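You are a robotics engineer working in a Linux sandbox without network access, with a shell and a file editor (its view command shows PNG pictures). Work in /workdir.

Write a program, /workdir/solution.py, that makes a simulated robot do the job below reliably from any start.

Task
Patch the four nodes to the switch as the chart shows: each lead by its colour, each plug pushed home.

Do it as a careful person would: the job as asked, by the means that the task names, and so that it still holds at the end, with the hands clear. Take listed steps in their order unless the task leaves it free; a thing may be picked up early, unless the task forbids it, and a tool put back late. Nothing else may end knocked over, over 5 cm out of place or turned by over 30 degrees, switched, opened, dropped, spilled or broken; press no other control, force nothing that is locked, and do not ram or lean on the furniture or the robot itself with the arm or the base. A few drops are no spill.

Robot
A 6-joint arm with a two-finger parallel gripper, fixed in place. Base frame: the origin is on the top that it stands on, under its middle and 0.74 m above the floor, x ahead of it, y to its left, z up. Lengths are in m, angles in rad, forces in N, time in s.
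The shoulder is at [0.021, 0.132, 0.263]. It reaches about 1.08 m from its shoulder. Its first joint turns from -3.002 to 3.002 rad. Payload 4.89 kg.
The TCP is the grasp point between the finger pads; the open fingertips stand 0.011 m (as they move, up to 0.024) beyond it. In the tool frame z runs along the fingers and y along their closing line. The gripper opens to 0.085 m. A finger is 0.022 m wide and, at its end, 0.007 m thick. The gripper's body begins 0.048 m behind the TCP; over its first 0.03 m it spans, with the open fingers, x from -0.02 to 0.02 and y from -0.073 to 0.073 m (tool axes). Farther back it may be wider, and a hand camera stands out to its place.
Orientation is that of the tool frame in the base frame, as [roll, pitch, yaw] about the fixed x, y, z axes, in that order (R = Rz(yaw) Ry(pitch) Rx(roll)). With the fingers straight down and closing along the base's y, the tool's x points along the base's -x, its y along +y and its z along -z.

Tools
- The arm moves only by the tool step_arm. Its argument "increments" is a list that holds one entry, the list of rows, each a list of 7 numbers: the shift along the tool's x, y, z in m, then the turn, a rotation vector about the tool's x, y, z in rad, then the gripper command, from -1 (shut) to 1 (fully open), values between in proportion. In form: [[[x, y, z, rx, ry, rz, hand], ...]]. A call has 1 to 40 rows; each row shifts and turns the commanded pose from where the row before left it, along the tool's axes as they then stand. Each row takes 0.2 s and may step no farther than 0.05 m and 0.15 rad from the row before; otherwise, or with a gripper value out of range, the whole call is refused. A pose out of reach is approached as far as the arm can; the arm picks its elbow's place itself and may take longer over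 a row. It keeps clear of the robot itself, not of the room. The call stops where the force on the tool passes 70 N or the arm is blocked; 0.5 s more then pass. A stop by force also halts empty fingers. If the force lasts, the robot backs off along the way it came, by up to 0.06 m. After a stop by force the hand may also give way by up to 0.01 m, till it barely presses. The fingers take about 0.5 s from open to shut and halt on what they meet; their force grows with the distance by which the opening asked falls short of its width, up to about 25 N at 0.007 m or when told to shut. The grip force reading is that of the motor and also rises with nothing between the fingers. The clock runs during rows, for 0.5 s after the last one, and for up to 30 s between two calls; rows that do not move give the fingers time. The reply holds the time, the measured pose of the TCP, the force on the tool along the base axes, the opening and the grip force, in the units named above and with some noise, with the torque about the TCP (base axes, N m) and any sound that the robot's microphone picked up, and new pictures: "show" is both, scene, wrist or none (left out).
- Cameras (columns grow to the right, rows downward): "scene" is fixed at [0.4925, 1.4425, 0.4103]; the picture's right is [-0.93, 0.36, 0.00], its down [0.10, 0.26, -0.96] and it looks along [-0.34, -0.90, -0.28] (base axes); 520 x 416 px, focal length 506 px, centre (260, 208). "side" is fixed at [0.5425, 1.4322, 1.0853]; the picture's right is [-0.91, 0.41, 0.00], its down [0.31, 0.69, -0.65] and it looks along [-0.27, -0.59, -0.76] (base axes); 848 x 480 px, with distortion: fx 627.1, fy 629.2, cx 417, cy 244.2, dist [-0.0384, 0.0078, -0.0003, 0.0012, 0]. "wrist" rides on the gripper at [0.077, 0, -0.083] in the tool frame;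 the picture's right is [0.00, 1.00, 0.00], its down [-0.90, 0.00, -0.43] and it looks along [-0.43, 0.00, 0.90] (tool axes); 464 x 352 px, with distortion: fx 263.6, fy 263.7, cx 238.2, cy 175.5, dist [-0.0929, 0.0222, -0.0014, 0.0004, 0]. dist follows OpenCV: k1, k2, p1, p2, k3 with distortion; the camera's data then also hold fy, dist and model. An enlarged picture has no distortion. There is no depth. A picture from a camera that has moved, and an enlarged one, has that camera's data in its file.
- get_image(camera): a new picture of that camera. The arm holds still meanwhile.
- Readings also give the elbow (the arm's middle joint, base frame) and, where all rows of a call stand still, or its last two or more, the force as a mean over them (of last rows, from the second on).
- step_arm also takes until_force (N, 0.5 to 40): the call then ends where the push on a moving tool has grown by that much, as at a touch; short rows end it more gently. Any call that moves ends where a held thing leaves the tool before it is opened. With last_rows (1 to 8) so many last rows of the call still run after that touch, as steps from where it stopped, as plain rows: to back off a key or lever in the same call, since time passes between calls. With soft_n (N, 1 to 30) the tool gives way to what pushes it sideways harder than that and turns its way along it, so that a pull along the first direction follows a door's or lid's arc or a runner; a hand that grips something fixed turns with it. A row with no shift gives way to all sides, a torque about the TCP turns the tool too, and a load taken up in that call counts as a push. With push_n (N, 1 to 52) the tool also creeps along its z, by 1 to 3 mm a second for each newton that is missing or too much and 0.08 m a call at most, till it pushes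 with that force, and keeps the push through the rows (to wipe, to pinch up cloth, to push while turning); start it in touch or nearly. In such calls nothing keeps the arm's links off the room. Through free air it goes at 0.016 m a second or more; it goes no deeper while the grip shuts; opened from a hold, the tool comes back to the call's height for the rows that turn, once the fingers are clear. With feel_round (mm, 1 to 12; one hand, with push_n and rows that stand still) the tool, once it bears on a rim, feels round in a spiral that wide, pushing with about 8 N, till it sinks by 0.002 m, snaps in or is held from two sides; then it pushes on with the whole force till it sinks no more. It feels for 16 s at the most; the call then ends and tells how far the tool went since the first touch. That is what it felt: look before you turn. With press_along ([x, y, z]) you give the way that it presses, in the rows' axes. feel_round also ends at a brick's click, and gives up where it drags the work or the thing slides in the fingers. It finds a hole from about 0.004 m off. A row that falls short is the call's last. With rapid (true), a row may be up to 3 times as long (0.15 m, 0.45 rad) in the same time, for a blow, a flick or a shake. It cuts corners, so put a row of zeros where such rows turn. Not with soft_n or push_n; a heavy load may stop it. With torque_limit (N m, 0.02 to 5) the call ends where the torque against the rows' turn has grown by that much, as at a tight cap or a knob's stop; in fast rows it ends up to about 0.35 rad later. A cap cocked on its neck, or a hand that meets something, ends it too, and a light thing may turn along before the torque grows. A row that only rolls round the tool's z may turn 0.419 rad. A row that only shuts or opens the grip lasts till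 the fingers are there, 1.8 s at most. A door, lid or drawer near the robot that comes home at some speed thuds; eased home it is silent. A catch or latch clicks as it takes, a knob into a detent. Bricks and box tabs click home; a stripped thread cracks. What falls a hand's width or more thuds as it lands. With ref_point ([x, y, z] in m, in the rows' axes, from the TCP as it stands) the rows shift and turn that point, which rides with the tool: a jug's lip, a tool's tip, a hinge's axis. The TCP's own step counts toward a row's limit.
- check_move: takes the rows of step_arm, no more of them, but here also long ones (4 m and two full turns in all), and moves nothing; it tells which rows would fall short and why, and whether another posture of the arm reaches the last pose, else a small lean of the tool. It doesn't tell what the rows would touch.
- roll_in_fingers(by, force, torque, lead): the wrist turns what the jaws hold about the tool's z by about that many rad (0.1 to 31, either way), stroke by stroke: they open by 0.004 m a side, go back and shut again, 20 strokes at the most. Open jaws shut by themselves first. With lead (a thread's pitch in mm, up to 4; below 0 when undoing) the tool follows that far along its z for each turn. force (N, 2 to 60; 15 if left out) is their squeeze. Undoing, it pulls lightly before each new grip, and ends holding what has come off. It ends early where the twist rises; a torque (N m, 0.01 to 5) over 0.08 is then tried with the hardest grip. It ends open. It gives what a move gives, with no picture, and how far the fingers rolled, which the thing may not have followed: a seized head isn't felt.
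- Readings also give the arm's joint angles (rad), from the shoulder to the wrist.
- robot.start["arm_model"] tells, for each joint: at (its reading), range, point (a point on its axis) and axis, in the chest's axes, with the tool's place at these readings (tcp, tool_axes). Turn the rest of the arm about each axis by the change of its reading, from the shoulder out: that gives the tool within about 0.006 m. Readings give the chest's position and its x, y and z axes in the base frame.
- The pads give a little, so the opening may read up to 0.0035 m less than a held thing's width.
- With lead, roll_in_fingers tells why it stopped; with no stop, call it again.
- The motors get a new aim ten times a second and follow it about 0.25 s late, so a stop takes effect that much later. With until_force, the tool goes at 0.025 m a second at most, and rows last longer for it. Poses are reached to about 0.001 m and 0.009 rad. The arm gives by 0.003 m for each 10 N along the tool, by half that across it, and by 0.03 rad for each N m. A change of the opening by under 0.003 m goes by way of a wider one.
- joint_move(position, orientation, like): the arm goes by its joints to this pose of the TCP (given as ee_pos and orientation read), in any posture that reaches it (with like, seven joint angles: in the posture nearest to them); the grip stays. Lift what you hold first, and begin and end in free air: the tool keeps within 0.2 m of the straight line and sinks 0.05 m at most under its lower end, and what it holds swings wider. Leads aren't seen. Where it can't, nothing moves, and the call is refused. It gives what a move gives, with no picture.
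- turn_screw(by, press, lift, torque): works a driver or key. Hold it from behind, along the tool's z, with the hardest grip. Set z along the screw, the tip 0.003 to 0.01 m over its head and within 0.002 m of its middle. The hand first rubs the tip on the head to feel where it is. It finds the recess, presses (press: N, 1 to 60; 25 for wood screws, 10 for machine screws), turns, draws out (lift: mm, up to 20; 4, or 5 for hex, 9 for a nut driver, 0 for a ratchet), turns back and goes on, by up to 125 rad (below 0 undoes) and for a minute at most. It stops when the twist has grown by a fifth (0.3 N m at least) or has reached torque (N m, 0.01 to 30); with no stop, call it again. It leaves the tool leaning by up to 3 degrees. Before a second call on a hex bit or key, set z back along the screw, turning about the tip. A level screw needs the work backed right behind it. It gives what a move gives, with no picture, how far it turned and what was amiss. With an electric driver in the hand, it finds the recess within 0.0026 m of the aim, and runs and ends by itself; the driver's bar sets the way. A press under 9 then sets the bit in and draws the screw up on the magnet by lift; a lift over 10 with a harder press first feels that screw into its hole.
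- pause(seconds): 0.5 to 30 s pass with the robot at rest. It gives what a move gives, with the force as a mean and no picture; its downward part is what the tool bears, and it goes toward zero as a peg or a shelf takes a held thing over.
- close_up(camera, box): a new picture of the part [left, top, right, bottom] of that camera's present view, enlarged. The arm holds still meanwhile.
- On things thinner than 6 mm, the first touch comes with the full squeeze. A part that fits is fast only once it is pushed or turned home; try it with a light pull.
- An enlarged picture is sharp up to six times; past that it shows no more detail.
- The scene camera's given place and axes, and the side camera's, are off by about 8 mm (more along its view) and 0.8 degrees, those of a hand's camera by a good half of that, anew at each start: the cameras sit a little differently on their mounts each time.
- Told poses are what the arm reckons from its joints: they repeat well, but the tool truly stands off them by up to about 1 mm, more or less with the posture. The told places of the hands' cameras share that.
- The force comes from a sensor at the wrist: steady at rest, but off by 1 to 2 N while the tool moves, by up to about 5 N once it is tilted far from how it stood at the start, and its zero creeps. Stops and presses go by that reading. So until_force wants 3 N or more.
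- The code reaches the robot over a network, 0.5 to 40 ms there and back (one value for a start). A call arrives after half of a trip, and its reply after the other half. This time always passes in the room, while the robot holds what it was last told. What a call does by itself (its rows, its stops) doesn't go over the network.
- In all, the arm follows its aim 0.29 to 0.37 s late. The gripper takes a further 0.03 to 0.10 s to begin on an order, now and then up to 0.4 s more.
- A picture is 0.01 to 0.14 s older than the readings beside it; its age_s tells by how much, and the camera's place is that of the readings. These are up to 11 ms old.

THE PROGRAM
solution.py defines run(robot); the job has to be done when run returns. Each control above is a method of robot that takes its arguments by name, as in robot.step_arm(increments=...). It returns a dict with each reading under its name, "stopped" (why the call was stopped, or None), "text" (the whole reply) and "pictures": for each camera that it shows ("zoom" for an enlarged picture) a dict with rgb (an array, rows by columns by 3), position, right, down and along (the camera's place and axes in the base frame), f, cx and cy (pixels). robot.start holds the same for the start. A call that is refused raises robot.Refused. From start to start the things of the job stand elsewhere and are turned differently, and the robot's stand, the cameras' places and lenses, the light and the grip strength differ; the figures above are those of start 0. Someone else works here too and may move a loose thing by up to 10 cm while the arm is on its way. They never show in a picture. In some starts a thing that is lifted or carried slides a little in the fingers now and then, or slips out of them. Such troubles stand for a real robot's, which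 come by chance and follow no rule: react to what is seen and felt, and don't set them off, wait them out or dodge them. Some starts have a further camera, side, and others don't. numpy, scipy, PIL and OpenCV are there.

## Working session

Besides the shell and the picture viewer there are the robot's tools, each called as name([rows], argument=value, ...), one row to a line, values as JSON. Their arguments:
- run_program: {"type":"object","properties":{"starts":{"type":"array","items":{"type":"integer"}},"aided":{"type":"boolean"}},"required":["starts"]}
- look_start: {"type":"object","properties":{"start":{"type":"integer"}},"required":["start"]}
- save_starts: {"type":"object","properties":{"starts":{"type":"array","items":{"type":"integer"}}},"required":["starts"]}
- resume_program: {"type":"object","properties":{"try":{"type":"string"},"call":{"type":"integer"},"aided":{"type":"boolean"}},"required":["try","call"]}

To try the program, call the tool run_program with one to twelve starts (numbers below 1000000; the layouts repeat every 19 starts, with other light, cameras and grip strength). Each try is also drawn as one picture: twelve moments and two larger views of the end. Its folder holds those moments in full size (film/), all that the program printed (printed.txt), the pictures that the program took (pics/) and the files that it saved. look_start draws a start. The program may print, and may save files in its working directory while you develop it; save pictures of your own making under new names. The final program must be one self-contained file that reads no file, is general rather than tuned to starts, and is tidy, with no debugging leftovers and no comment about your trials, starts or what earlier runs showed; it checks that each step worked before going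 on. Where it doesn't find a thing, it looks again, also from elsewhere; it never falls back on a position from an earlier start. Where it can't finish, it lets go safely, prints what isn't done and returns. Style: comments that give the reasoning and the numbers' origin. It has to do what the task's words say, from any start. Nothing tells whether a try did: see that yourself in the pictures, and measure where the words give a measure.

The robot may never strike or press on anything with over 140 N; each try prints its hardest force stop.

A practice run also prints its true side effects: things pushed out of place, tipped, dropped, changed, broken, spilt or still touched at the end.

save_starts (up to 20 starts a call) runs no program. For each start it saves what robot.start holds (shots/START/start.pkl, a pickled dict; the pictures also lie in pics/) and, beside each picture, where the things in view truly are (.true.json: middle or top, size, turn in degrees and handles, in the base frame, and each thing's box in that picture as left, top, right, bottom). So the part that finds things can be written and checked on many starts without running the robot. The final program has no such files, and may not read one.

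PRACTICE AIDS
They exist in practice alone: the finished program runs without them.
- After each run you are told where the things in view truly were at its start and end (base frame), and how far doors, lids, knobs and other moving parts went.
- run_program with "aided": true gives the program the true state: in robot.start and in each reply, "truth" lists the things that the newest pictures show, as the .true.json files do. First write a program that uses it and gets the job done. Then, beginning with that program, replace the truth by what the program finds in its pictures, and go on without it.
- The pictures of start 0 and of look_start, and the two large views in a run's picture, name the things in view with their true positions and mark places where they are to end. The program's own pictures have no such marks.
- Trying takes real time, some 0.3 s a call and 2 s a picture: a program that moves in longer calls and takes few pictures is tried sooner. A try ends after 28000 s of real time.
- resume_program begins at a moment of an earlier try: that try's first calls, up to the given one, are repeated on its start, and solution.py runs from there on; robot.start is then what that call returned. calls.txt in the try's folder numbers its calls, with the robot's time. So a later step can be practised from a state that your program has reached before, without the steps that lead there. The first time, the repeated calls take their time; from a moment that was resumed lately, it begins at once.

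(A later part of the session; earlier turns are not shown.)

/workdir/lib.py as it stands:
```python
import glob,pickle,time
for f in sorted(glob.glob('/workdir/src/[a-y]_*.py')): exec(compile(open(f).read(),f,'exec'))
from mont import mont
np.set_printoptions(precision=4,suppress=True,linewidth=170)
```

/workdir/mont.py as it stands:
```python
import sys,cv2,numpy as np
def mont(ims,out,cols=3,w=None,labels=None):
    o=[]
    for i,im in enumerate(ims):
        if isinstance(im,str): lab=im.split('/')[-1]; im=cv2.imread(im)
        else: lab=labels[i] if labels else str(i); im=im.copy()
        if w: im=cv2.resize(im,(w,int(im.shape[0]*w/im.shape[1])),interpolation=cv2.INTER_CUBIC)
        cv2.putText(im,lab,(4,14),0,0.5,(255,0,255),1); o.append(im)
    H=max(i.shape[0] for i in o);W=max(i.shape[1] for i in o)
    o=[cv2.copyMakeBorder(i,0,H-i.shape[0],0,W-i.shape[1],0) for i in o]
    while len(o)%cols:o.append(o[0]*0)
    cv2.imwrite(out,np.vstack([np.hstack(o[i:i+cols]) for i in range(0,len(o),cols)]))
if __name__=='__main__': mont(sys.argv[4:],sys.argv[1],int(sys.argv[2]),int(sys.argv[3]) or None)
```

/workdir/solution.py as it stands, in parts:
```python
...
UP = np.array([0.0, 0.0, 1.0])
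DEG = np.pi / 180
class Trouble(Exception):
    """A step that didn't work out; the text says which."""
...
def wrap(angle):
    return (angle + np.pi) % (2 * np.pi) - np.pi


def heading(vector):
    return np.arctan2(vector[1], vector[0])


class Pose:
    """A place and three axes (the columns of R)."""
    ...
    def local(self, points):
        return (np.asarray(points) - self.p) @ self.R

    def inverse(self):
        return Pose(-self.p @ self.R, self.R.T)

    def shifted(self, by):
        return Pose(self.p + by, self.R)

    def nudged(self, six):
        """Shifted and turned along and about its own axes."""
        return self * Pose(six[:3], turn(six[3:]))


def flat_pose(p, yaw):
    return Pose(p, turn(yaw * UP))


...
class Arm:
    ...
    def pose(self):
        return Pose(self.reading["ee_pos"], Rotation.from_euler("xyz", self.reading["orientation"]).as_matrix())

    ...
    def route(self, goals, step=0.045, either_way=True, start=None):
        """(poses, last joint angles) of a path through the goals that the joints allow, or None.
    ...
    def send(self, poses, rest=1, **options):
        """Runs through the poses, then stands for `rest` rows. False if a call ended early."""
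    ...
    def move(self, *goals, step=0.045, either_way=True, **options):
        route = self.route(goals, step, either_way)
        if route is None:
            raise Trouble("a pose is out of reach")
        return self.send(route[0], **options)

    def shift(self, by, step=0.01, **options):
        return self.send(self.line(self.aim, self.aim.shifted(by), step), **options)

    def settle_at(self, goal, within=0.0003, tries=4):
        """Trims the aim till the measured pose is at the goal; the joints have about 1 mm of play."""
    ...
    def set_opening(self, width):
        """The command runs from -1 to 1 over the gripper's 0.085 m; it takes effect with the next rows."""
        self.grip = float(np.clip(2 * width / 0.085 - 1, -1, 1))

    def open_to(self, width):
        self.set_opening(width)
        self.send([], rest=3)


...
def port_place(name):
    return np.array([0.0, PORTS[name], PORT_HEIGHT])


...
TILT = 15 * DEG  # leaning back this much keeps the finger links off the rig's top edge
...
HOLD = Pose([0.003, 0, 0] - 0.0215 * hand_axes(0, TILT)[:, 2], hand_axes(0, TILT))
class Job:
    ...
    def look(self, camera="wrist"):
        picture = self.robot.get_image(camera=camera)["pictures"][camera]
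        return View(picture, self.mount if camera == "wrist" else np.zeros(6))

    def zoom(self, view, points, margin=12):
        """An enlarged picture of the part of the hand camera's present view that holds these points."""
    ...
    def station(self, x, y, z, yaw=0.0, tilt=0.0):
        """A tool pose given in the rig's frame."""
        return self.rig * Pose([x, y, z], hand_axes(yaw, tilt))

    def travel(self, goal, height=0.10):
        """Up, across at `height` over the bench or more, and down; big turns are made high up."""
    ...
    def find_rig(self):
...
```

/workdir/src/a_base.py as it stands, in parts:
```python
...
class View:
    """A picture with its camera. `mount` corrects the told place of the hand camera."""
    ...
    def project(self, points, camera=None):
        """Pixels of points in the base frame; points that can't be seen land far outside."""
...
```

View /workdir/v/m.png

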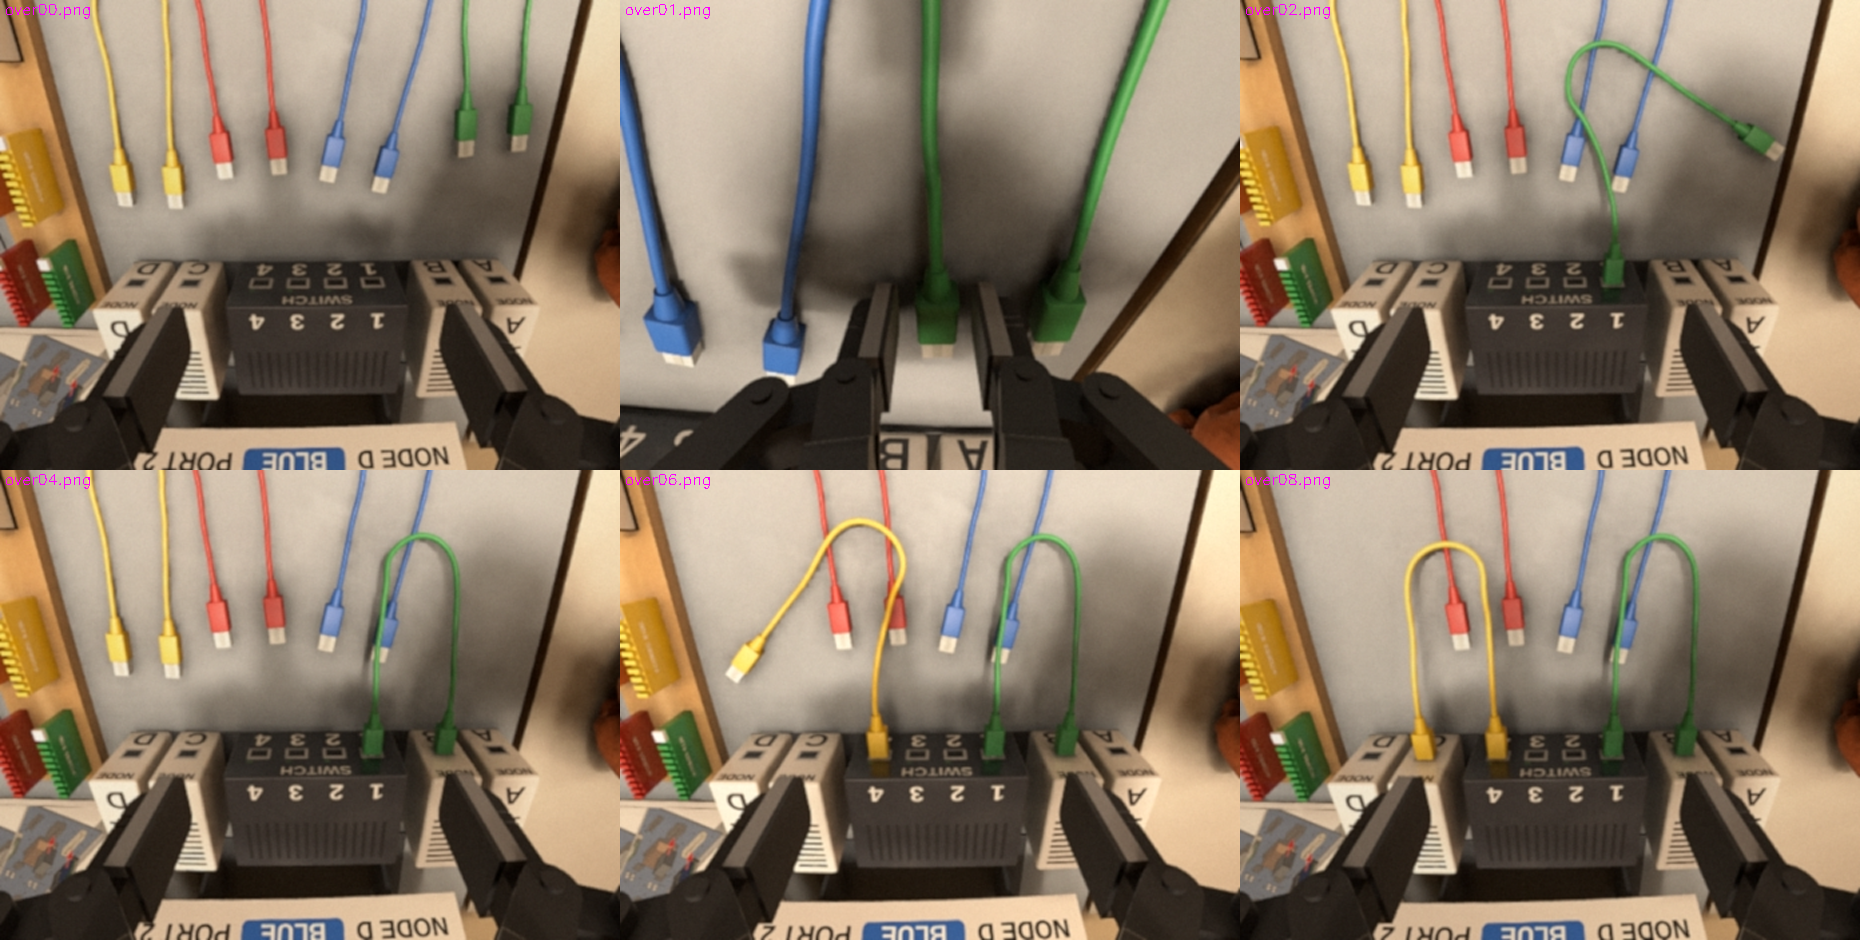

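```bash
cd /workdir && df -h . | tail -1 && cat > devlog.py <<'EOF'


# ---- development only: keeps every picture with the true state
import pickle, time
np.set_printoptions(precision=4, suppress=True, linewidth=200)
LOG = []
class Tap:
    def __init__(self, robot):
        self._r = robot; self.start = robot.start; self.Refused = robot.Refused; self.tag = ''; self.job = None; self.truth = {}; self.n = 0
    def __getattr__(self, name):
        f = getattr(self._r, name)
        def call(**k):
            r = f(**k); self.n += 1
            for cam, p in r.get('pictures', {}).items():
                q = dict(p); q['rgb'] = cv2.imencode('.png', p['rgb'])[1]
                j = self.job
                LOG.append(dict(tag=self.tag, cam=cam, n=self.n, pic=q, truth=r.get('truth'), rig=j.rig and (j.rig.p, j.rig.R), mount=j.mount.copy(),
                                tool=(j.arm.pose.p, j.arm.pose.R), opening=j.arm.opening))
            if r.get('truth'): self.truth = r['truth']
            return r
        return call
    def dump(self):
        pickle.dump(LOG, open('log.pkl', 'wb'))
EOF
cat > ex.py <<'EOF'

def survey(job,tag):
    arm=job.arm; arm.set_opening(.085); job.robot.tag=tag; T={}
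    for st in ((.10,-.06,.2,0,-.35),(.22,-.07,.2,0,0),(.22,.06,.2,0,0),(.10,.06,.2,0,-.35)):
        g=job.station(*st)
        if arm.route([g]) is None: print('no reach',st); continue
        job.travel(g); job.look()
        for t in job.robot.truth:
            if 'plug' in t['name']: T[tuple(t['centre'])]=t
    return list(T.values())
def plugs(job,T,col):
    L=sorted([t for t in T if t['name']==col+' patch plug'],key=lambda t:job.rig.local(t['centre'])[1])
    print(col,[(np.round(job.rig.local(t['centre']),3).tolist(),round(wrap((t['yaw']-90)*DEG-heading(job.rig.R[:,0]))/DEG),t['tilt']) for t in L])
    return [flat_pose(t['centre'],(t['yaw']-90)*DEG) for t in L]
def box(p): return p([[x,y,0] for x in(-.035,.035) for y in (-.025,.025)])
def xpick(job,plug):
    arm=job.arm; plug.p[2]=0.006
    for k in range(12):
        g=plug*HOLD
        if arm.route([g,job.station(.05,0,.06,0,TILT)],either_way=False): break
        plug=plug.nudged([0,0,0,0,0,-.03])
    else: raise Trouble('reach')
    arm.set_opening(.026); job.travel(g.shifted(UP*.05)); job.robot.tag='above'; v=job.look(); job.zoom(v,box(plug))
    arm.move(g,step=.01); f=arm.force
    arm.open_to(0); held=plug.inverse()*arm.pose
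    job.robot.tag='gripped'; v=job.look(); job.zoom(v,box(plug))
    arm.shift(UP*.06,step=.015); print(' clip',k,'down',f,'lift',arm.opening)
    return Pose([HOLD.p[0],0,held.p[2]],HOLD.R)
def xput(job,port,hold):
    arm=job.arm
    at=lambda d:job.rig*Pose(port_place(port)+[0.024+d,0,0])*hold
    arm.move(at(.03).shifted(UP*.02),at(.02),step=.015,either_way=False,rest=2); job.robot.tag='hover'+port; v=job.look(); job.zoom(v,box(arm.pose*hold.inverse()))
    if arm.opening<.01: raise Trouble('lost')
    arm.move(at(.003)); arm.settle_at(at(.003)); f0=arm.force; out=job.rig.R[:,0]
    def st(): return np.round(job.rig.R.T@(arm.pose.p-at(0).p)*1000,1), np.round(job.rig.R.T@(arm.force-f0),1)
    arm.shift(-out*.006,step=.003,rest=2); a=st()
    if st()[0][0]>-1.2:
        arm.send([],rest=2,push_n=6,feel_round=3,press_along=list(arm.aim.R.T@-out)); print(' feel',*st())
    for i in range(9):
        arm.shift(-out*(.003 if i<2 else .0015),rest=2); snap='snap' in arm.reading['text']; peak=max(st()[1][0],0 if i==0 else peak)
        if snap or st()[1][0]>17: break
    print(' in',*a,' end',*st(),snap,peak,i)
    arm.move(arm.pose); arm.open_to(.020); arm.shift(UP*.04+out*.008)
    if not snap: raise Trouble('no snap')
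def run(robot):
    robot=Tap(robot); job=robot.job=Job(robot)
    try:
        job.find_rig()
        robot.tag='chart'; job.travel(job.station(.08,0,.2,0,.9)); v=job.look(); job.zoom(v,job.rig([[-.19,y,z] for y in(-.15,.15) for z in (.02,.26)]))
        T=survey(job,'survey')
        for col,ports in (('yellow','4C'),('green','B1')):
            L=plugs(job,T,col); xput(job,ports[0],xpick(job,L[0]))
            T=survey(job,'survey'); L=plugs(job,T,col)
            xput(job,ports[1],xpick(job,min(L,key=lambda p:p.p[2])))
            T=survey(job,'survey')
    except Trouble as e:
        print('TROUBLE',e); job.arm.open_to(.03); job.arm.shift(UP*.05); survey(job,'survey')
    finally: robot.dump()
EOF
cat src/[a-y]_*.py devlog.py ex.py > solution.py
```

```text
/dev/vda        252G  1.6G   80G   2% /
```

run_program(starts=[20,24,21], aided=true)

```text
start 20: the program ran to its end; ended at 180 s after 160 calls; force stops 0; side effects: none; picture: runs/010_start20/film.png
truly, at the start (base frame, m): red patch lead middle [0.277, 0.787, 0.003]; red patch plug middle [0.185, 0.765, 0.006], turned 90.0 degrees; red patch plug middle [0.185, 0.808, 0.006], turned 90.0 degrees; green patch lead middle [0.301, 0.618, 0.003]; green patch plug middle [0.209, 0.599, 0.006], turned 89.0 degrees; green patch plug middle [0.21, 0.642, 0.006], turned 89.0 degrees; yellow patch lead middle [0.246, 0.877, 0.003]; yellow patch plug middle [0.156, 0.852, 0.006], turned 92.0 degrees; yellow patch plug middle [0.154, 0.895, 0.006], turned 92.0 degrees; blue patch lead middle [0.278, 0.682, 0.003]; blue patch plug middle [0.183, 0.683, 0.006], turned 75.0 degrees; blue patch plug middle [0.194, 0.725, 0.006], turned 75.0 degrees; patch rig middle [0.038, 0.74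, 0.04], turned 90.0 degrees; orange t-shirt middle [0.127, 0.393, 0.03], its own corners (two of the hem, then the upper outer ends) [[0.162, 0.382, 0.002], [0.152, 0.324, 0.002], [0.171, 0.361, 0.023], [0.092, 0.393, 0.002]], the middle of its top edge [0.093, 0.329, 0.002], 21% lying open; patch chart middle [-0.105, 0.725, 0.13], turned 88.0 degrees
truly, at the end (base frame, m): red patch lead middle [0.277, 0.787, 0.003]; red patch plug middle [0.185, 0.765, 0.006], turned 90.0 degrees; red patch plug middle [0.185, 0.808, 0.006], turned 90.0 degrees; green patch lead middle [0.189, 0.666, 0.028]; green patch plug middle [0.099, 0.637, 0.042], turned 90.0 degrees; green patch plug middle [0.1, 0.695, 0.042], turned 90.0 degrees; yellow patch lead middle [0.19, 0.814, 0.028]; yellow patch plug middle [0.1, 0.785, 0.042], turned 90.0 degrees; yellow patch plug middle [0.1, 0.843, 0.042], turned 90.0 degrees; blue patch lead middle [0.278, 0.682, 0.003]; blue patch plug middle [0.183, 0.683, 0.006], turned 75.0 degrees; blue patch plug middle [0.194, 0.725, 0.006], turned 75.0 degrees; yellow node module middle [0.178, 0.955, 0.031], turned 90.0 degrees; patch rig middle [0.038, 0.74, 0.04], turned 90.0 degrees; power module middle [0.278, 0.955, 0.026], turned 90.0 degrees; green node module middle [0.083, 0.955, 0.031], turned 90.0 degrees
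yellow [([0.067, 0.112, 0.006], 2, 90), ([0.065, 0.155, 0.006], 2, 90)]
 clip 0 down [-1.1  0.5  1.5] lift 0.0144
 in [-2.4 -0.5 -0.7] [ 1.6 -0.3 -0.4]  end [-11.6  -0.4  -0.2] [10.1 -2.1 -0.9] True 12.0 5
yellow [([0.011, 0.045, 0.041], 0, 92), ([0.059, 0.149, 0.006], -37, 90)]
 clip 0 down [-0.2  0.9  0.6] lift 0.0144
 in [-2.6 -0.6  0.4] [ 2.1 -1.8  0.9]  end [-12.3  -0.6   0.3] [10.4 -3.3  1.4] True 12.6 6
green [([0.12, -0.141, 0.006], -1, 90), ([0.121, -0.098, 0.006], -1, 90)]
 clip 0 down [-1.  1.  1.] lift 0.0144
 in [-2.4 -0.3  0.2] [ 2.2 -2.2  0.3]  end [-12.7  -0.4   0.4] [ 9.6 -3.6  1.7] True 12.5 6
green [([0.01, -0.103, 0.042], 0, 90), ([0.023, -0.063, 0.006], -3, 90)]
 clip 0 down [-0.2  1.2  0.9] lift 0.0144
 in [-2.4 -0.5 -0. ] [ 2.9 -1.3  0.5]  end [-11.8  -0.6   0.6] [10.4 -2.  -0.4] True 13.4 5

start 24: the program ran to its end; ended at 165 s after 148 calls; force stops 0; side effects: none; picture: runs/010_start24/film.png
truly, at the start (base frame, m): red patch lead middle [0.669, -0.243, 0.003]; red patch plug middle [0.697, -0.332, 0.006], turned -176.0 degrees; red patch plug middle [0.654, -0.335, 0.006], turned -176.0 degrees; green patch lead middle [0.867, -0.23, 0.003]; green patch plug middle [0.86, -0.324, 0.006], turned 163.0 degrees; green patch plug middle [0.819, -0.311, 0.006], turned 163.0 degrees; yellow patch lead middle [0.551, -0.239, 0.003]; yellow patch plug middle [0.603, -0.317, 0.006], turned -160.0 degrees; yellow patch plug middle [0.562, -0.332, 0.006], turned -160.0 degrees; blue patch lead middle [0.759, -0.22, 0.003]; blue patch plug middle [0.778, -0.312, 0.006], turned 178.0 degrees; blue patch plug middle [0.735, -0.311, 0.006], turned 178.0 degrees; red node module middle [0.453, -0.417, 0.031], turned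 -180.0 degrees; green node module middle [0.495, -0.417, 0.031], turned -180.0 degrees; carrier board leaflet middle [0.31, -0.591, 0.133], turned 180.0 degrees; orange node module middle [0.453, -0.322, 0.031], turned -180.0 degrees
truly, at the end (base frame, m): red patch lead middle [0.669, -0.243, 0.003]; red patch plug middle [0.697, -0.332, 0.006], turned -176.0 degrees; red patch plug middle [0.654, -0.335, 0.006], turned -176.0 degrees; green patch lead middle [0.806, -0.288, 0.018]; green patch plug middle [0.814, -0.383, 0.042], turned -178.0 degrees; green patch plug middle [0.806, -0.372, 0.006], turned -165.0 degrees; yellow patch lead middle [0.642, -0.288, 0.028]; yellow patch plug middle [0.668, -0.379, 0.042], turned 178.0 degrees; yellow patch plug middle [0.609, -0.376, 0.042], turned 177.0 degrees; blue patch lead middle [0.759, -0.22, 0.003]; blue patch plug middle [0.778, -0.312, 0.006], turned 178.0 degrees; blue patch plug middle [0.735, -0.311, 0.006], turned 178.0 degrees; patch rig middle [0.71, -0.442, 0.04], turned 177.0 degrees; yellow node module middle [0.495, -0.322, 0.031], turned -180.0 degrees; power module middle [0.495, -0.222, 0.026], turned 180.0 degrees; orange node module middle [0.453, -0.322, 0.031], turned -180.0 degrees
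yellow [([0.07, 0.112, 0.005], 23, 90), ([0.053, 0.152, 0.005], 23, 90)]
 clip 0 down [0.7 0.1 0. ] lift 0.0148
 feel [-5.8 -0.9 -2.2] [ 4.7 -0.4 -0.4]
 in [ 0.1 -0.1 -0.2] [ 5.7 -0.9 -0.2]  end [-12.5  -0.8  -1.6] [12.   0.   1.8] True 12.8 4
yellow [([0.012, 0.044, 0.04], 0, 93), ([0.047, 0.141, 0.005], -31, 90)]
 clip 0 down [-0.2 -0.5  0.5] lift 0.0144
 in [-1.9  0.1 -1.2] [ 1.5  0.4 -1.2]  end [-13.1  -0.5  -0.9] [ 8.5  1.2 -2.5] True 11.2 6
green [([0.075, -0.145, 0.005], -14, 90), ([0.086, -0.104, 0.005], -14, 90)]
 clip 0 down [ 0.  -0.6  0.1] lift 0.0144
 in [-2.1 -0.2 -1.3] [ 1.9 -0.9 -2.1]  end [-12.3  -0.6  -1. ] [ 9.1  1.1 -1.9] True 11.0 6
green [([0.012, -0.103, 0.041], 1, 90), ([0.024, -0.093, 0.005], 18, 90)]
 clip 0 down [8.9 2.5 6.1] lift 0.0
TROUBLE lost

start 21: the program ran to its end; ended at 166 s after 151 calls; force stops 1, the hardest at 70 N; side effects: none; picture: runs/010_start21/film.png
truly, at the start (base frame, m): red patch lead middle [0.315, 0.782, 0.003]; red patch plug middle [0.224, 0.759, 0.006], turned 91.0 degrees; red patch plug middle [0.223, 0.802, 0.006], turned 91.0 degrees; green patch lead middle [0.316, 0.61, 0.003]; green patch plug middle [0.227, 0.578, 0.006], turned 97.0 degrees; green patch plug middle [0.222, 0.621, 0.006], turned 97.0 degrees; yellow patch lead middle [0.302, 0.887, 0.003]; yellow patch plug middle [0.215, 0.855, 0.006], turned 97.0 degrees; yellow patch plug middle [0.21, 0.898, 0.006], turned 97.0 degrees; blue patch lead middle [0.276, 0.708, 0.003]; blue patch plug middle [0.187, 0.678, 0.006], turned 95.0 degrees; blue patch plug middle [0.183, 0.721, 0.006], turned 95.0 degrees
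truly, at the end (base frame, m): red patch lead middle [0.315, 0.782, 0.003]; red patch plug middle [0.224, 0.759, 0.006], turned 91.0 degrees; red patch plug middle [0.223, 0.802, 0.006], turned 91.0 degrees; green patch lead middle [0.217, 0.651, 0.014]; green patch plug middle [0.13, 0.636, 0.041], turned 95.0 degrees; green patch plug middle [0.14, 0.612, 0.006], turned 128.0 degrees; yellow patch lead middle [0.212, 0.814, 0.029]; yellow patch plug middle [0.123, 0.783, 0.042], turned 92.0 degrees; yellow patch plug middle [0.122, 0.841, 0.042], turned 91.0 degrees; blue patch lead middle [0.276, 0.708, 0.003]; blue patch plug middle [0.187, 0.678, 0.006], turned 96.0 degrees; blue patch plug middle [0.183, 0.721, 0.006], turned 95.0 degrees; patch rig middle [0.062, 0.737, 0.04], turned 91.0 degrees; yellow node module middle [0.177, 0.955, 0.031], turned 90.0 degrees; power module middle [0.277, 0.955, 0.026], turned 90.0 degrees; orange node module middle [0.177, 0.997, 0.031], turned 90.0 degrees
yellow [([0.105, 0.116, 0.006], 6, 90), ([0.1, 0.159, 0.006], 6, 90)]
 clip 0 down [0.6 1.  0.2] lift 0.0145
 in [-2.2  0.4 -0.3] [ 0.7 -0.8 -0. ]  end [-12.6   0.6   0.4] [ 9.5 -0.  -0.8] True 10.2 6
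yellow [([0.011, 0.046, 0.042], 0, 89), ([0.087, 0.153, 0.006], -52, 90)]
 clip 0 down [0.1 0.8 0.6] lift 0.0145
 in [-2.7  0.5 -0. ] [1.2 0.6 0.1]  end [-12.1   0.6   0.3] [ 8.9 -0.3  1.4] True 11.1 5
green [([0.111, -0.162, 0.006], 6, 90), ([0.107, -0.118, 0.006], 6, 90)]
 clip 0 down [0.  1.  0.5] lift 0.0145
 in [-1.6  0.5 -0.1] [ 2.9  0.5 -1.1]  end [-10.8   0.7   0.1] [ 9.5  0.6 -2.1] True 11.5 5
green [([0.023, -0.125, 0.006], 38, 90), ([0.011, -0.103, 0.042], 0, 90)]
 clip 0 down [18.3 -2.3 63.7] lift 0.0
TROUBLE lost
```

```bash
cd /workdir && cat > dl.py <<'EOF'
from lib import *
def load(run):
    L=pickle.load(open(glob.glob(f'/workdir/runs/{run}*/log.pkl')[0],'rb'))
    for e in L:
        e['pic']['rgb']=cv2.imdecode(e['pic']['rgb'],1)
        e['view']=View(e['pic'],e['mount'] if e['cam'] in('wrist','zoom') else np.zeros(6))
        e['rig']=e['rig'] and Pose(*e['rig']); e['tool']=Pose(*e['tool'])
    return L
def bgr(e): return np.ascontiguousarray(e['pic']['rgb'][:,:,::-1])
EOF
python3 -c "
from dl import *
L=load('010_start20'); print([(i,e['tag'],e['cam']) for i,e in enumerate(L)][9:25],len(L))
S=[e for e in L if e['tag']=='survey']
mont([bgr(e) for e in S[:4]+S[4:8]+S[12:16]],'v/m.png',4)
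"
```

```text
[(9, 'chart', 'wrist'), (10, 'chart', 'zoom'), (11, 'survey', 'wrist'), (12, 'survey', 'wrist'), (13, 'survey', 'wrist'), (14, 'survey', 'wrist'), (15, 'above', 'wrist'), (16, 'above', 'zoom'), (17, 'gripped', 'wrist'), (18, 'gripped', 'zoom'), (19, 'hover4', 'wrist'), (20, 'hover4', 'zoom'), (21, 'survey', 'wrist'), (22, 'survey', 'wrist'), (23, 'survey', 'wrist'), (24, 'survey', 'wrist')] 55
```

View /workdir/v/m.png

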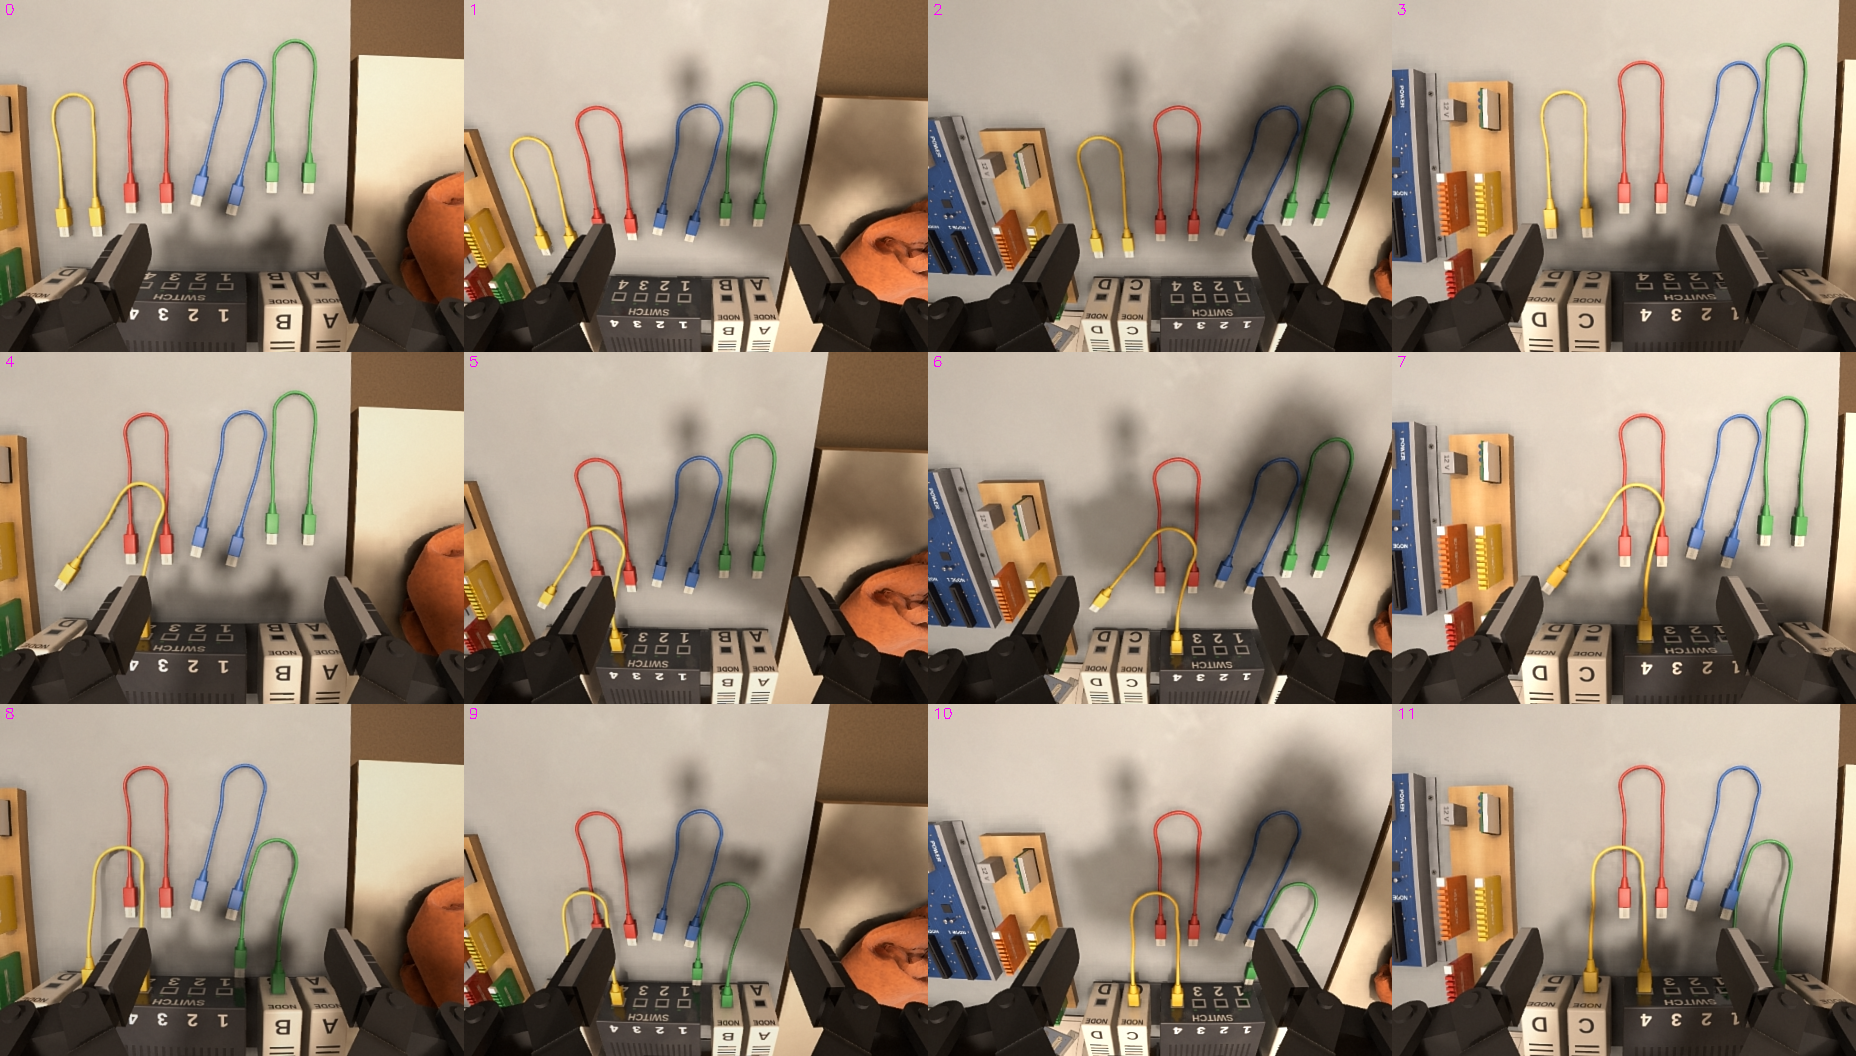

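```bash
cd /workdir && python3 - <<'EOF'
s=open('ex.py').read()
open('exlib.py','w').write(s[:s.index('def run(')])
EOF
cat > ex.py <<'EOF'
def both(job,col,tag):
    T={}
    for c in ('side','scene'):
        v=job.look(c)
        for t in job.robot.truth:
            if t['name']==col+' patch plug': T[tuple(t['centre'])]=t
    print(tag,end=' '); plugs(job,list(T.values()),col)
def run(robot):
    robot=Tap(robot); job=robot.job=Job(robot); arm=job.arm
    try:
        job.find_rig()
        T=survey(job,'survey')
        for col,k,to in (('green',0,(.21,-.15)),('blue',0,(.21,-.06)),('red',1,(.2,.07)),('yellow',0,(.08,.1))):
            L=plugs(job,T,col); hold=xpick(job,L[k]); robot.tag='x'
            both(job,col,' z.066')
            arm.shift(UP*.09,step=.02,rest=5); both(job,col,' z.156')
            g=job.rig*Pose([*to,.0065])*hold
            arm.move(g.shifted(UP*.15),step=.02); arm.move(g,step=.015); arm.open_to(.022); arm.shift(UP*.06,step=.03); both(job,col,' down')
        survey(job,'survey')
    finally: robot.dump()
EOF
cat src/[a-y]_*.py devlog.py exlib.py ex.py > solution.py
```

```text
(no output)
```

run_program(starts=[22], aided=true)

```text
start 22: the program ran to its end; ended at 112 s after 108 calls; force stops 0; side effects: none; picture: runs/011_start22/film.png
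truly, at the start (base frame, m): red patch lead middle [0.283, 0.789, 0.003]; red patch plug middle [0.191, 0.768, 0.006], turned 89.0 degrees; red patch plug middle [0.191, 0.811, 0.006], turned 89.0 degrees; green patch lead middle [0.255, 0.582, 0.003]; green patch plug middle [0.162, 0.583, 0.006], turned 77.0 degrees; green patch plug middle [0.172, 0.625, 0.006], turned 77.0 degrees; yellow patch lead middle [0.302, 0.886, 0.003]; yellow patch plug middle [0.212, 0.863, 0.006], turned 91.0 degrees; yellow patch plug middle [0.211, 0.906, 0.006], turned 91.0 degrees; blue patch lead middle [0.303, 0.708, 0.003]; blue patch plug middle [0.215, 0.673, 0.006], turned 98.0 degrees; blue patch plug middle [0.209, 0.716, 0.006], turned 98.0 degrees; orange t-shirt middle [0.127, 0.393, 0.03], its own corners (two of the hem, then the upper outer ends) [[0.162, 0.382, 0.002], [0.152, 0.324, 0.002], [0.171, 0.361, 0.023], [0.092, 0.393, 0.002]], the middle of its top edge [0.093, 0.329, 0.002], 21% lying open
truly, at the end (base frame, m): red patch lead middle [0.378, 0.788, 0.003]; red patch plug middle [0.279, 0.78, 0.006], turned 85.0 degrees; red patch plug middle [0.296, 0.816, 0.006], turned 91.0 degrees; green patch lead middle [0.39, 0.625, 0.003]; green patch plug middle [0.31, 0.595, 0.007], turned 91.0 degrees; green patch plug middle [0.292, 0.623, 0.006], turned 101.0 degrees; yellow patch lead middle [0.275, 0.853, 0.009]; yellow patch plug middle [0.175, 0.843, 0.007], turned 86.0 degrees; yellow patch plug middle [0.198, 0.905, 0.006], turned 71.0 degrees; blue patch lead middle [0.387, 0.72, 0.003]; blue patch plug middle [0.308, 0.685, 0.006], turned 93.0 degrees; blue patch plug middle [0.288, 0.717, 0.006], turned 102.0 degrees; yellow node module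 middle [0.178, 0.955, 0.031], turned 90.0 degrees; patch rig middle [0.049, 0.74, 0.04], turned 91.0 degrees; power module middle [0.278, 0.955, 0.026], turned 90.0 degrees; green node module middle [0.083, 0.955, 0.031], turned 90.0 degrees
green [([0.062, -0.16, 0.006], -14, 90), ([0.072, -0.118, 0.006], -14, 90)]
 clip 0 down [ 0.4 -0.4  0. ] lift 0.0144
 z.066 green [([0.062, -0.159, 0.067], -14, 90), ([0.072, -0.117, 0.007], -16, 90)]
 z.156 green [([0.062, -0.159, 0.156], -14, 90), ([0.071, -0.112, 0.013], -55, 74)]
 down green [([0.21, -0.15, 0.007], 0, 89), ([0.192, -0.122, 0.006], 10, 90)]
blue [([0.116, -0.07, 0.006], 7, 90), ([0.111, -0.027, 0.006], 7, 90)]
 clip 0 down [ 0.7 -0.7 -0.4] lift 0.0144
 z.066 blue [([0.116, -0.069, 0.066], 7, 90), ([0.111, -0.027, 0.007], 5, 90)]
 z.156 blue [([0.116, -0.069, 0.157], 7, 90), ([0.108, -0.022, 0.013], -32, 73)]
 down blue [([0.209, -0.059, 0.006], 1, 89), ([0.189, -0.028, 0.006], 11, 90)]
red [([0.093, 0.025, 0.006], -2, 90), ([0.094, 0.068, 0.006], -2, 90)]
 clip 0 down [ 0.4 -0.3 -0.2] lift 0.0144
 z.066 red [([0.093, 0.025, 0.007], 0, 90), ([0.094, 0.069, 0.066], -2, 90)]
 z.156 red [([0.091, 0.02, 0.013], 40, 74), ([0.094, 0.069, 0.156], -2, 90)]
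 down red [([0.182, 0.036, 0.006], -6, 90), ([0.199, 0.071, 0.006], 0, 89)]
yellow [([0.116, 0.12, 0.006], 0, 90), ([0.116, 0.163, 0.006], 0, 90)]
 clip 0 down [ 0.5  0.  -1. ] lift 0.0148
 z.066 yellow [([0.115, 0.121, 0.066], -1, 90), ([0.115, 0.164, 0.008], -2, 90)]
 z.156 yellow [([0.115, 0.121, 0.157], -1, 90), ([0.114, 0.168, 0.014], -46, 72)]
 down yellow [([0.079, 0.1, 0.007], -5, 89), ([0.102, 0.162, 0.006], -20, 90)]
```

```bash
cd /workdir && python3 -c "
from dl import *
L=load('011_start22')
S=[e for e in L if e['tag']=='x' and e['cam']=='scene']
ims=[]
for i in (0,1,2,9,10,11):
    e=S[i]; c=e['view'].project(e['rig']([.13,0,.07])).astype(int); ims.append(bgr(e)[max(0,c[1]-110):c[1]+80,max(0,c[0]-130):c[0]+130])
mont(ims,'v/m.png',3,600)
"
```

```text
(no output)
```

View /workdir/v/m.png

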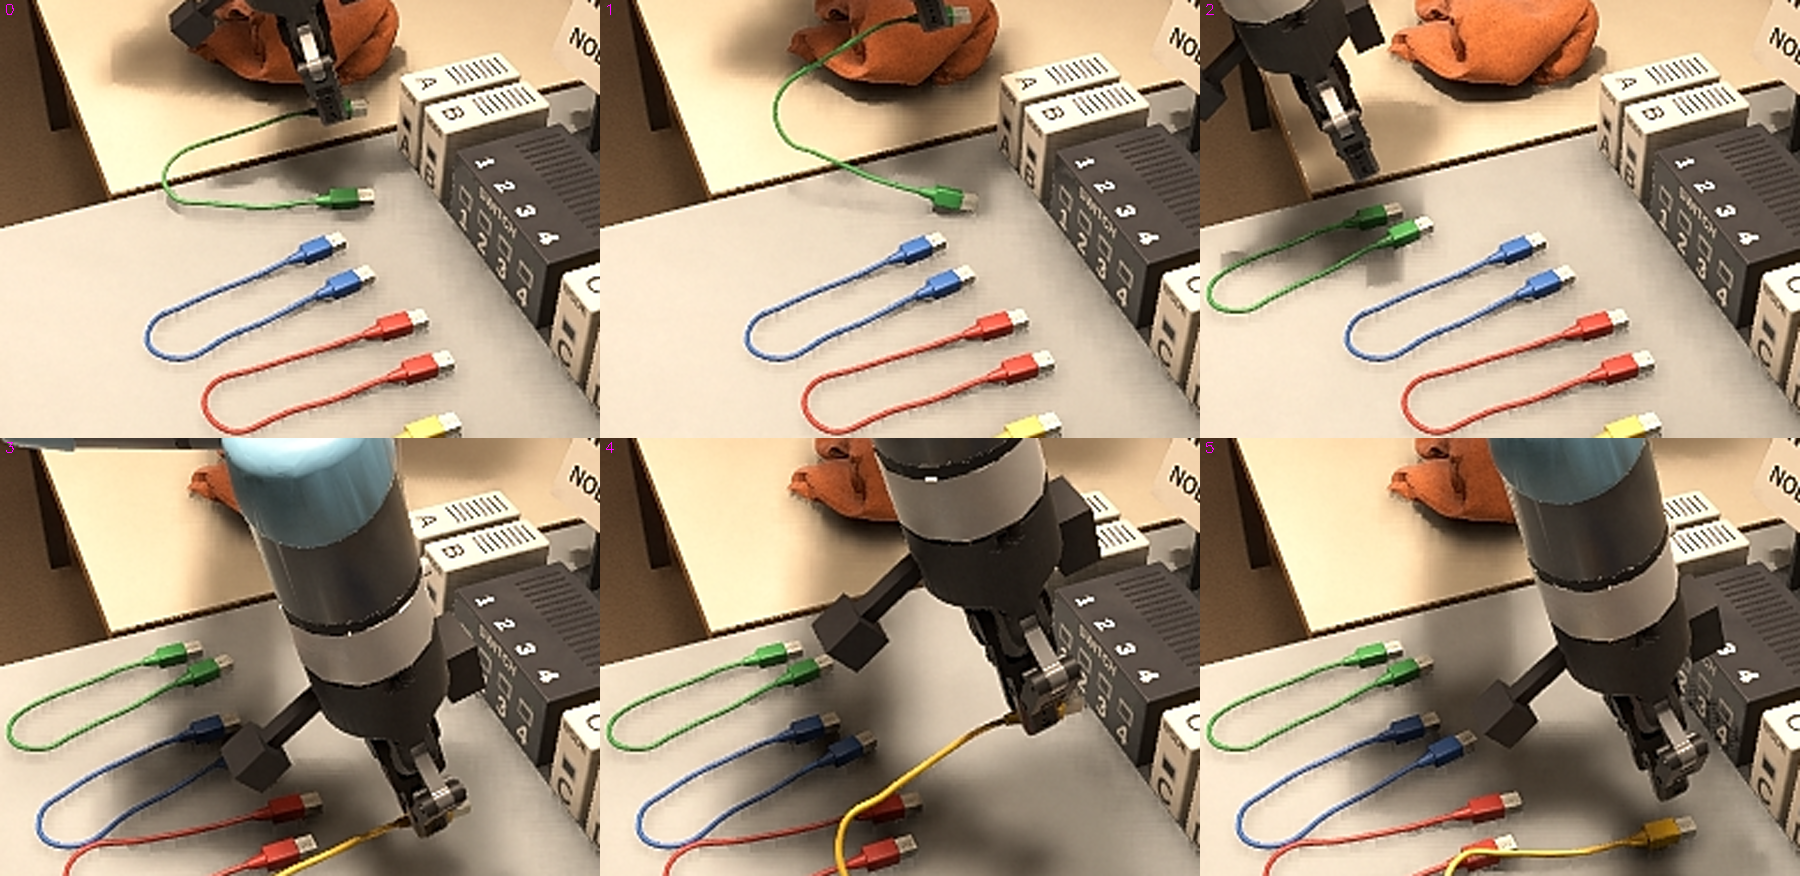

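```bash
cd /workdir && python3 -c "
from dl import *
L=load('010_start20'); M=load('010_start24')
ims=[bgr(L[i]) for i in (15,16,18,19,20)]+[bgr(M[i]) for i in (18,19,20)]
print(L[18]['view'].focal)
mont(ims,'v/m.png',4)
"
```

```text
[830.6 830.6]
```

View /workdir/v/m.png

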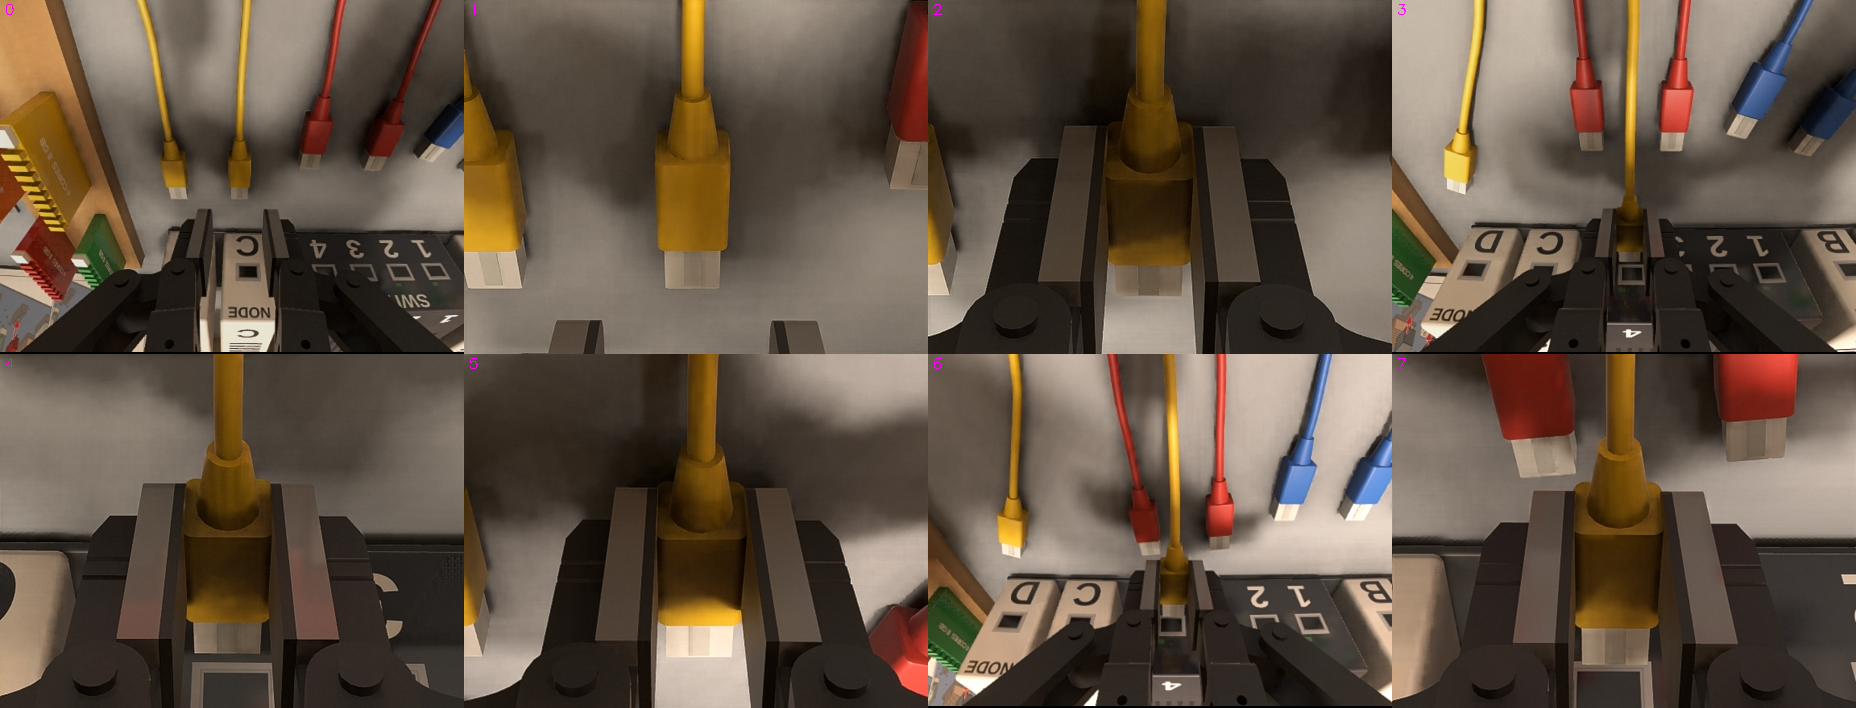

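```bash
cd /workdir && sed -i 's/for st in ((.10,-.06,.2,0,-.35),(.22,-.07,.2,0,0),(.22,.06,.2,0,0),(.10,.06,.2,0,-.35))/for st in ((.06,-.07,.19,0,-.35),(.18,-.07,.19,0,-.05),(.18,.07,.19,0,-.05),(.06,.07,.19,0,-.35))/' exlib.py && cat > ex.py <<'EOF'
def run(robot):
    robot=Tap(robot); job=robot.job=Job(robot); arm=job.arm
    try:
        job.find_rig()
        robot.tag='chart'; job.travel(job.station(.08,0,.2,0,.9)); v=job.look(); job.zoom(v,job.rig([[-.19,y,z] for y in(-.15,.15) for z in (.02,.26)]))
        T=survey(job,'survey')
        job.travel(job.station(.3,-.1,.3,0,1.2),height=.3) if 0 else None
    finally: robot.dump()
EOF
cat src/[a-y]_*.py devlog.py exlib.py ex.py > solution.py
```

```text
(no output)
```

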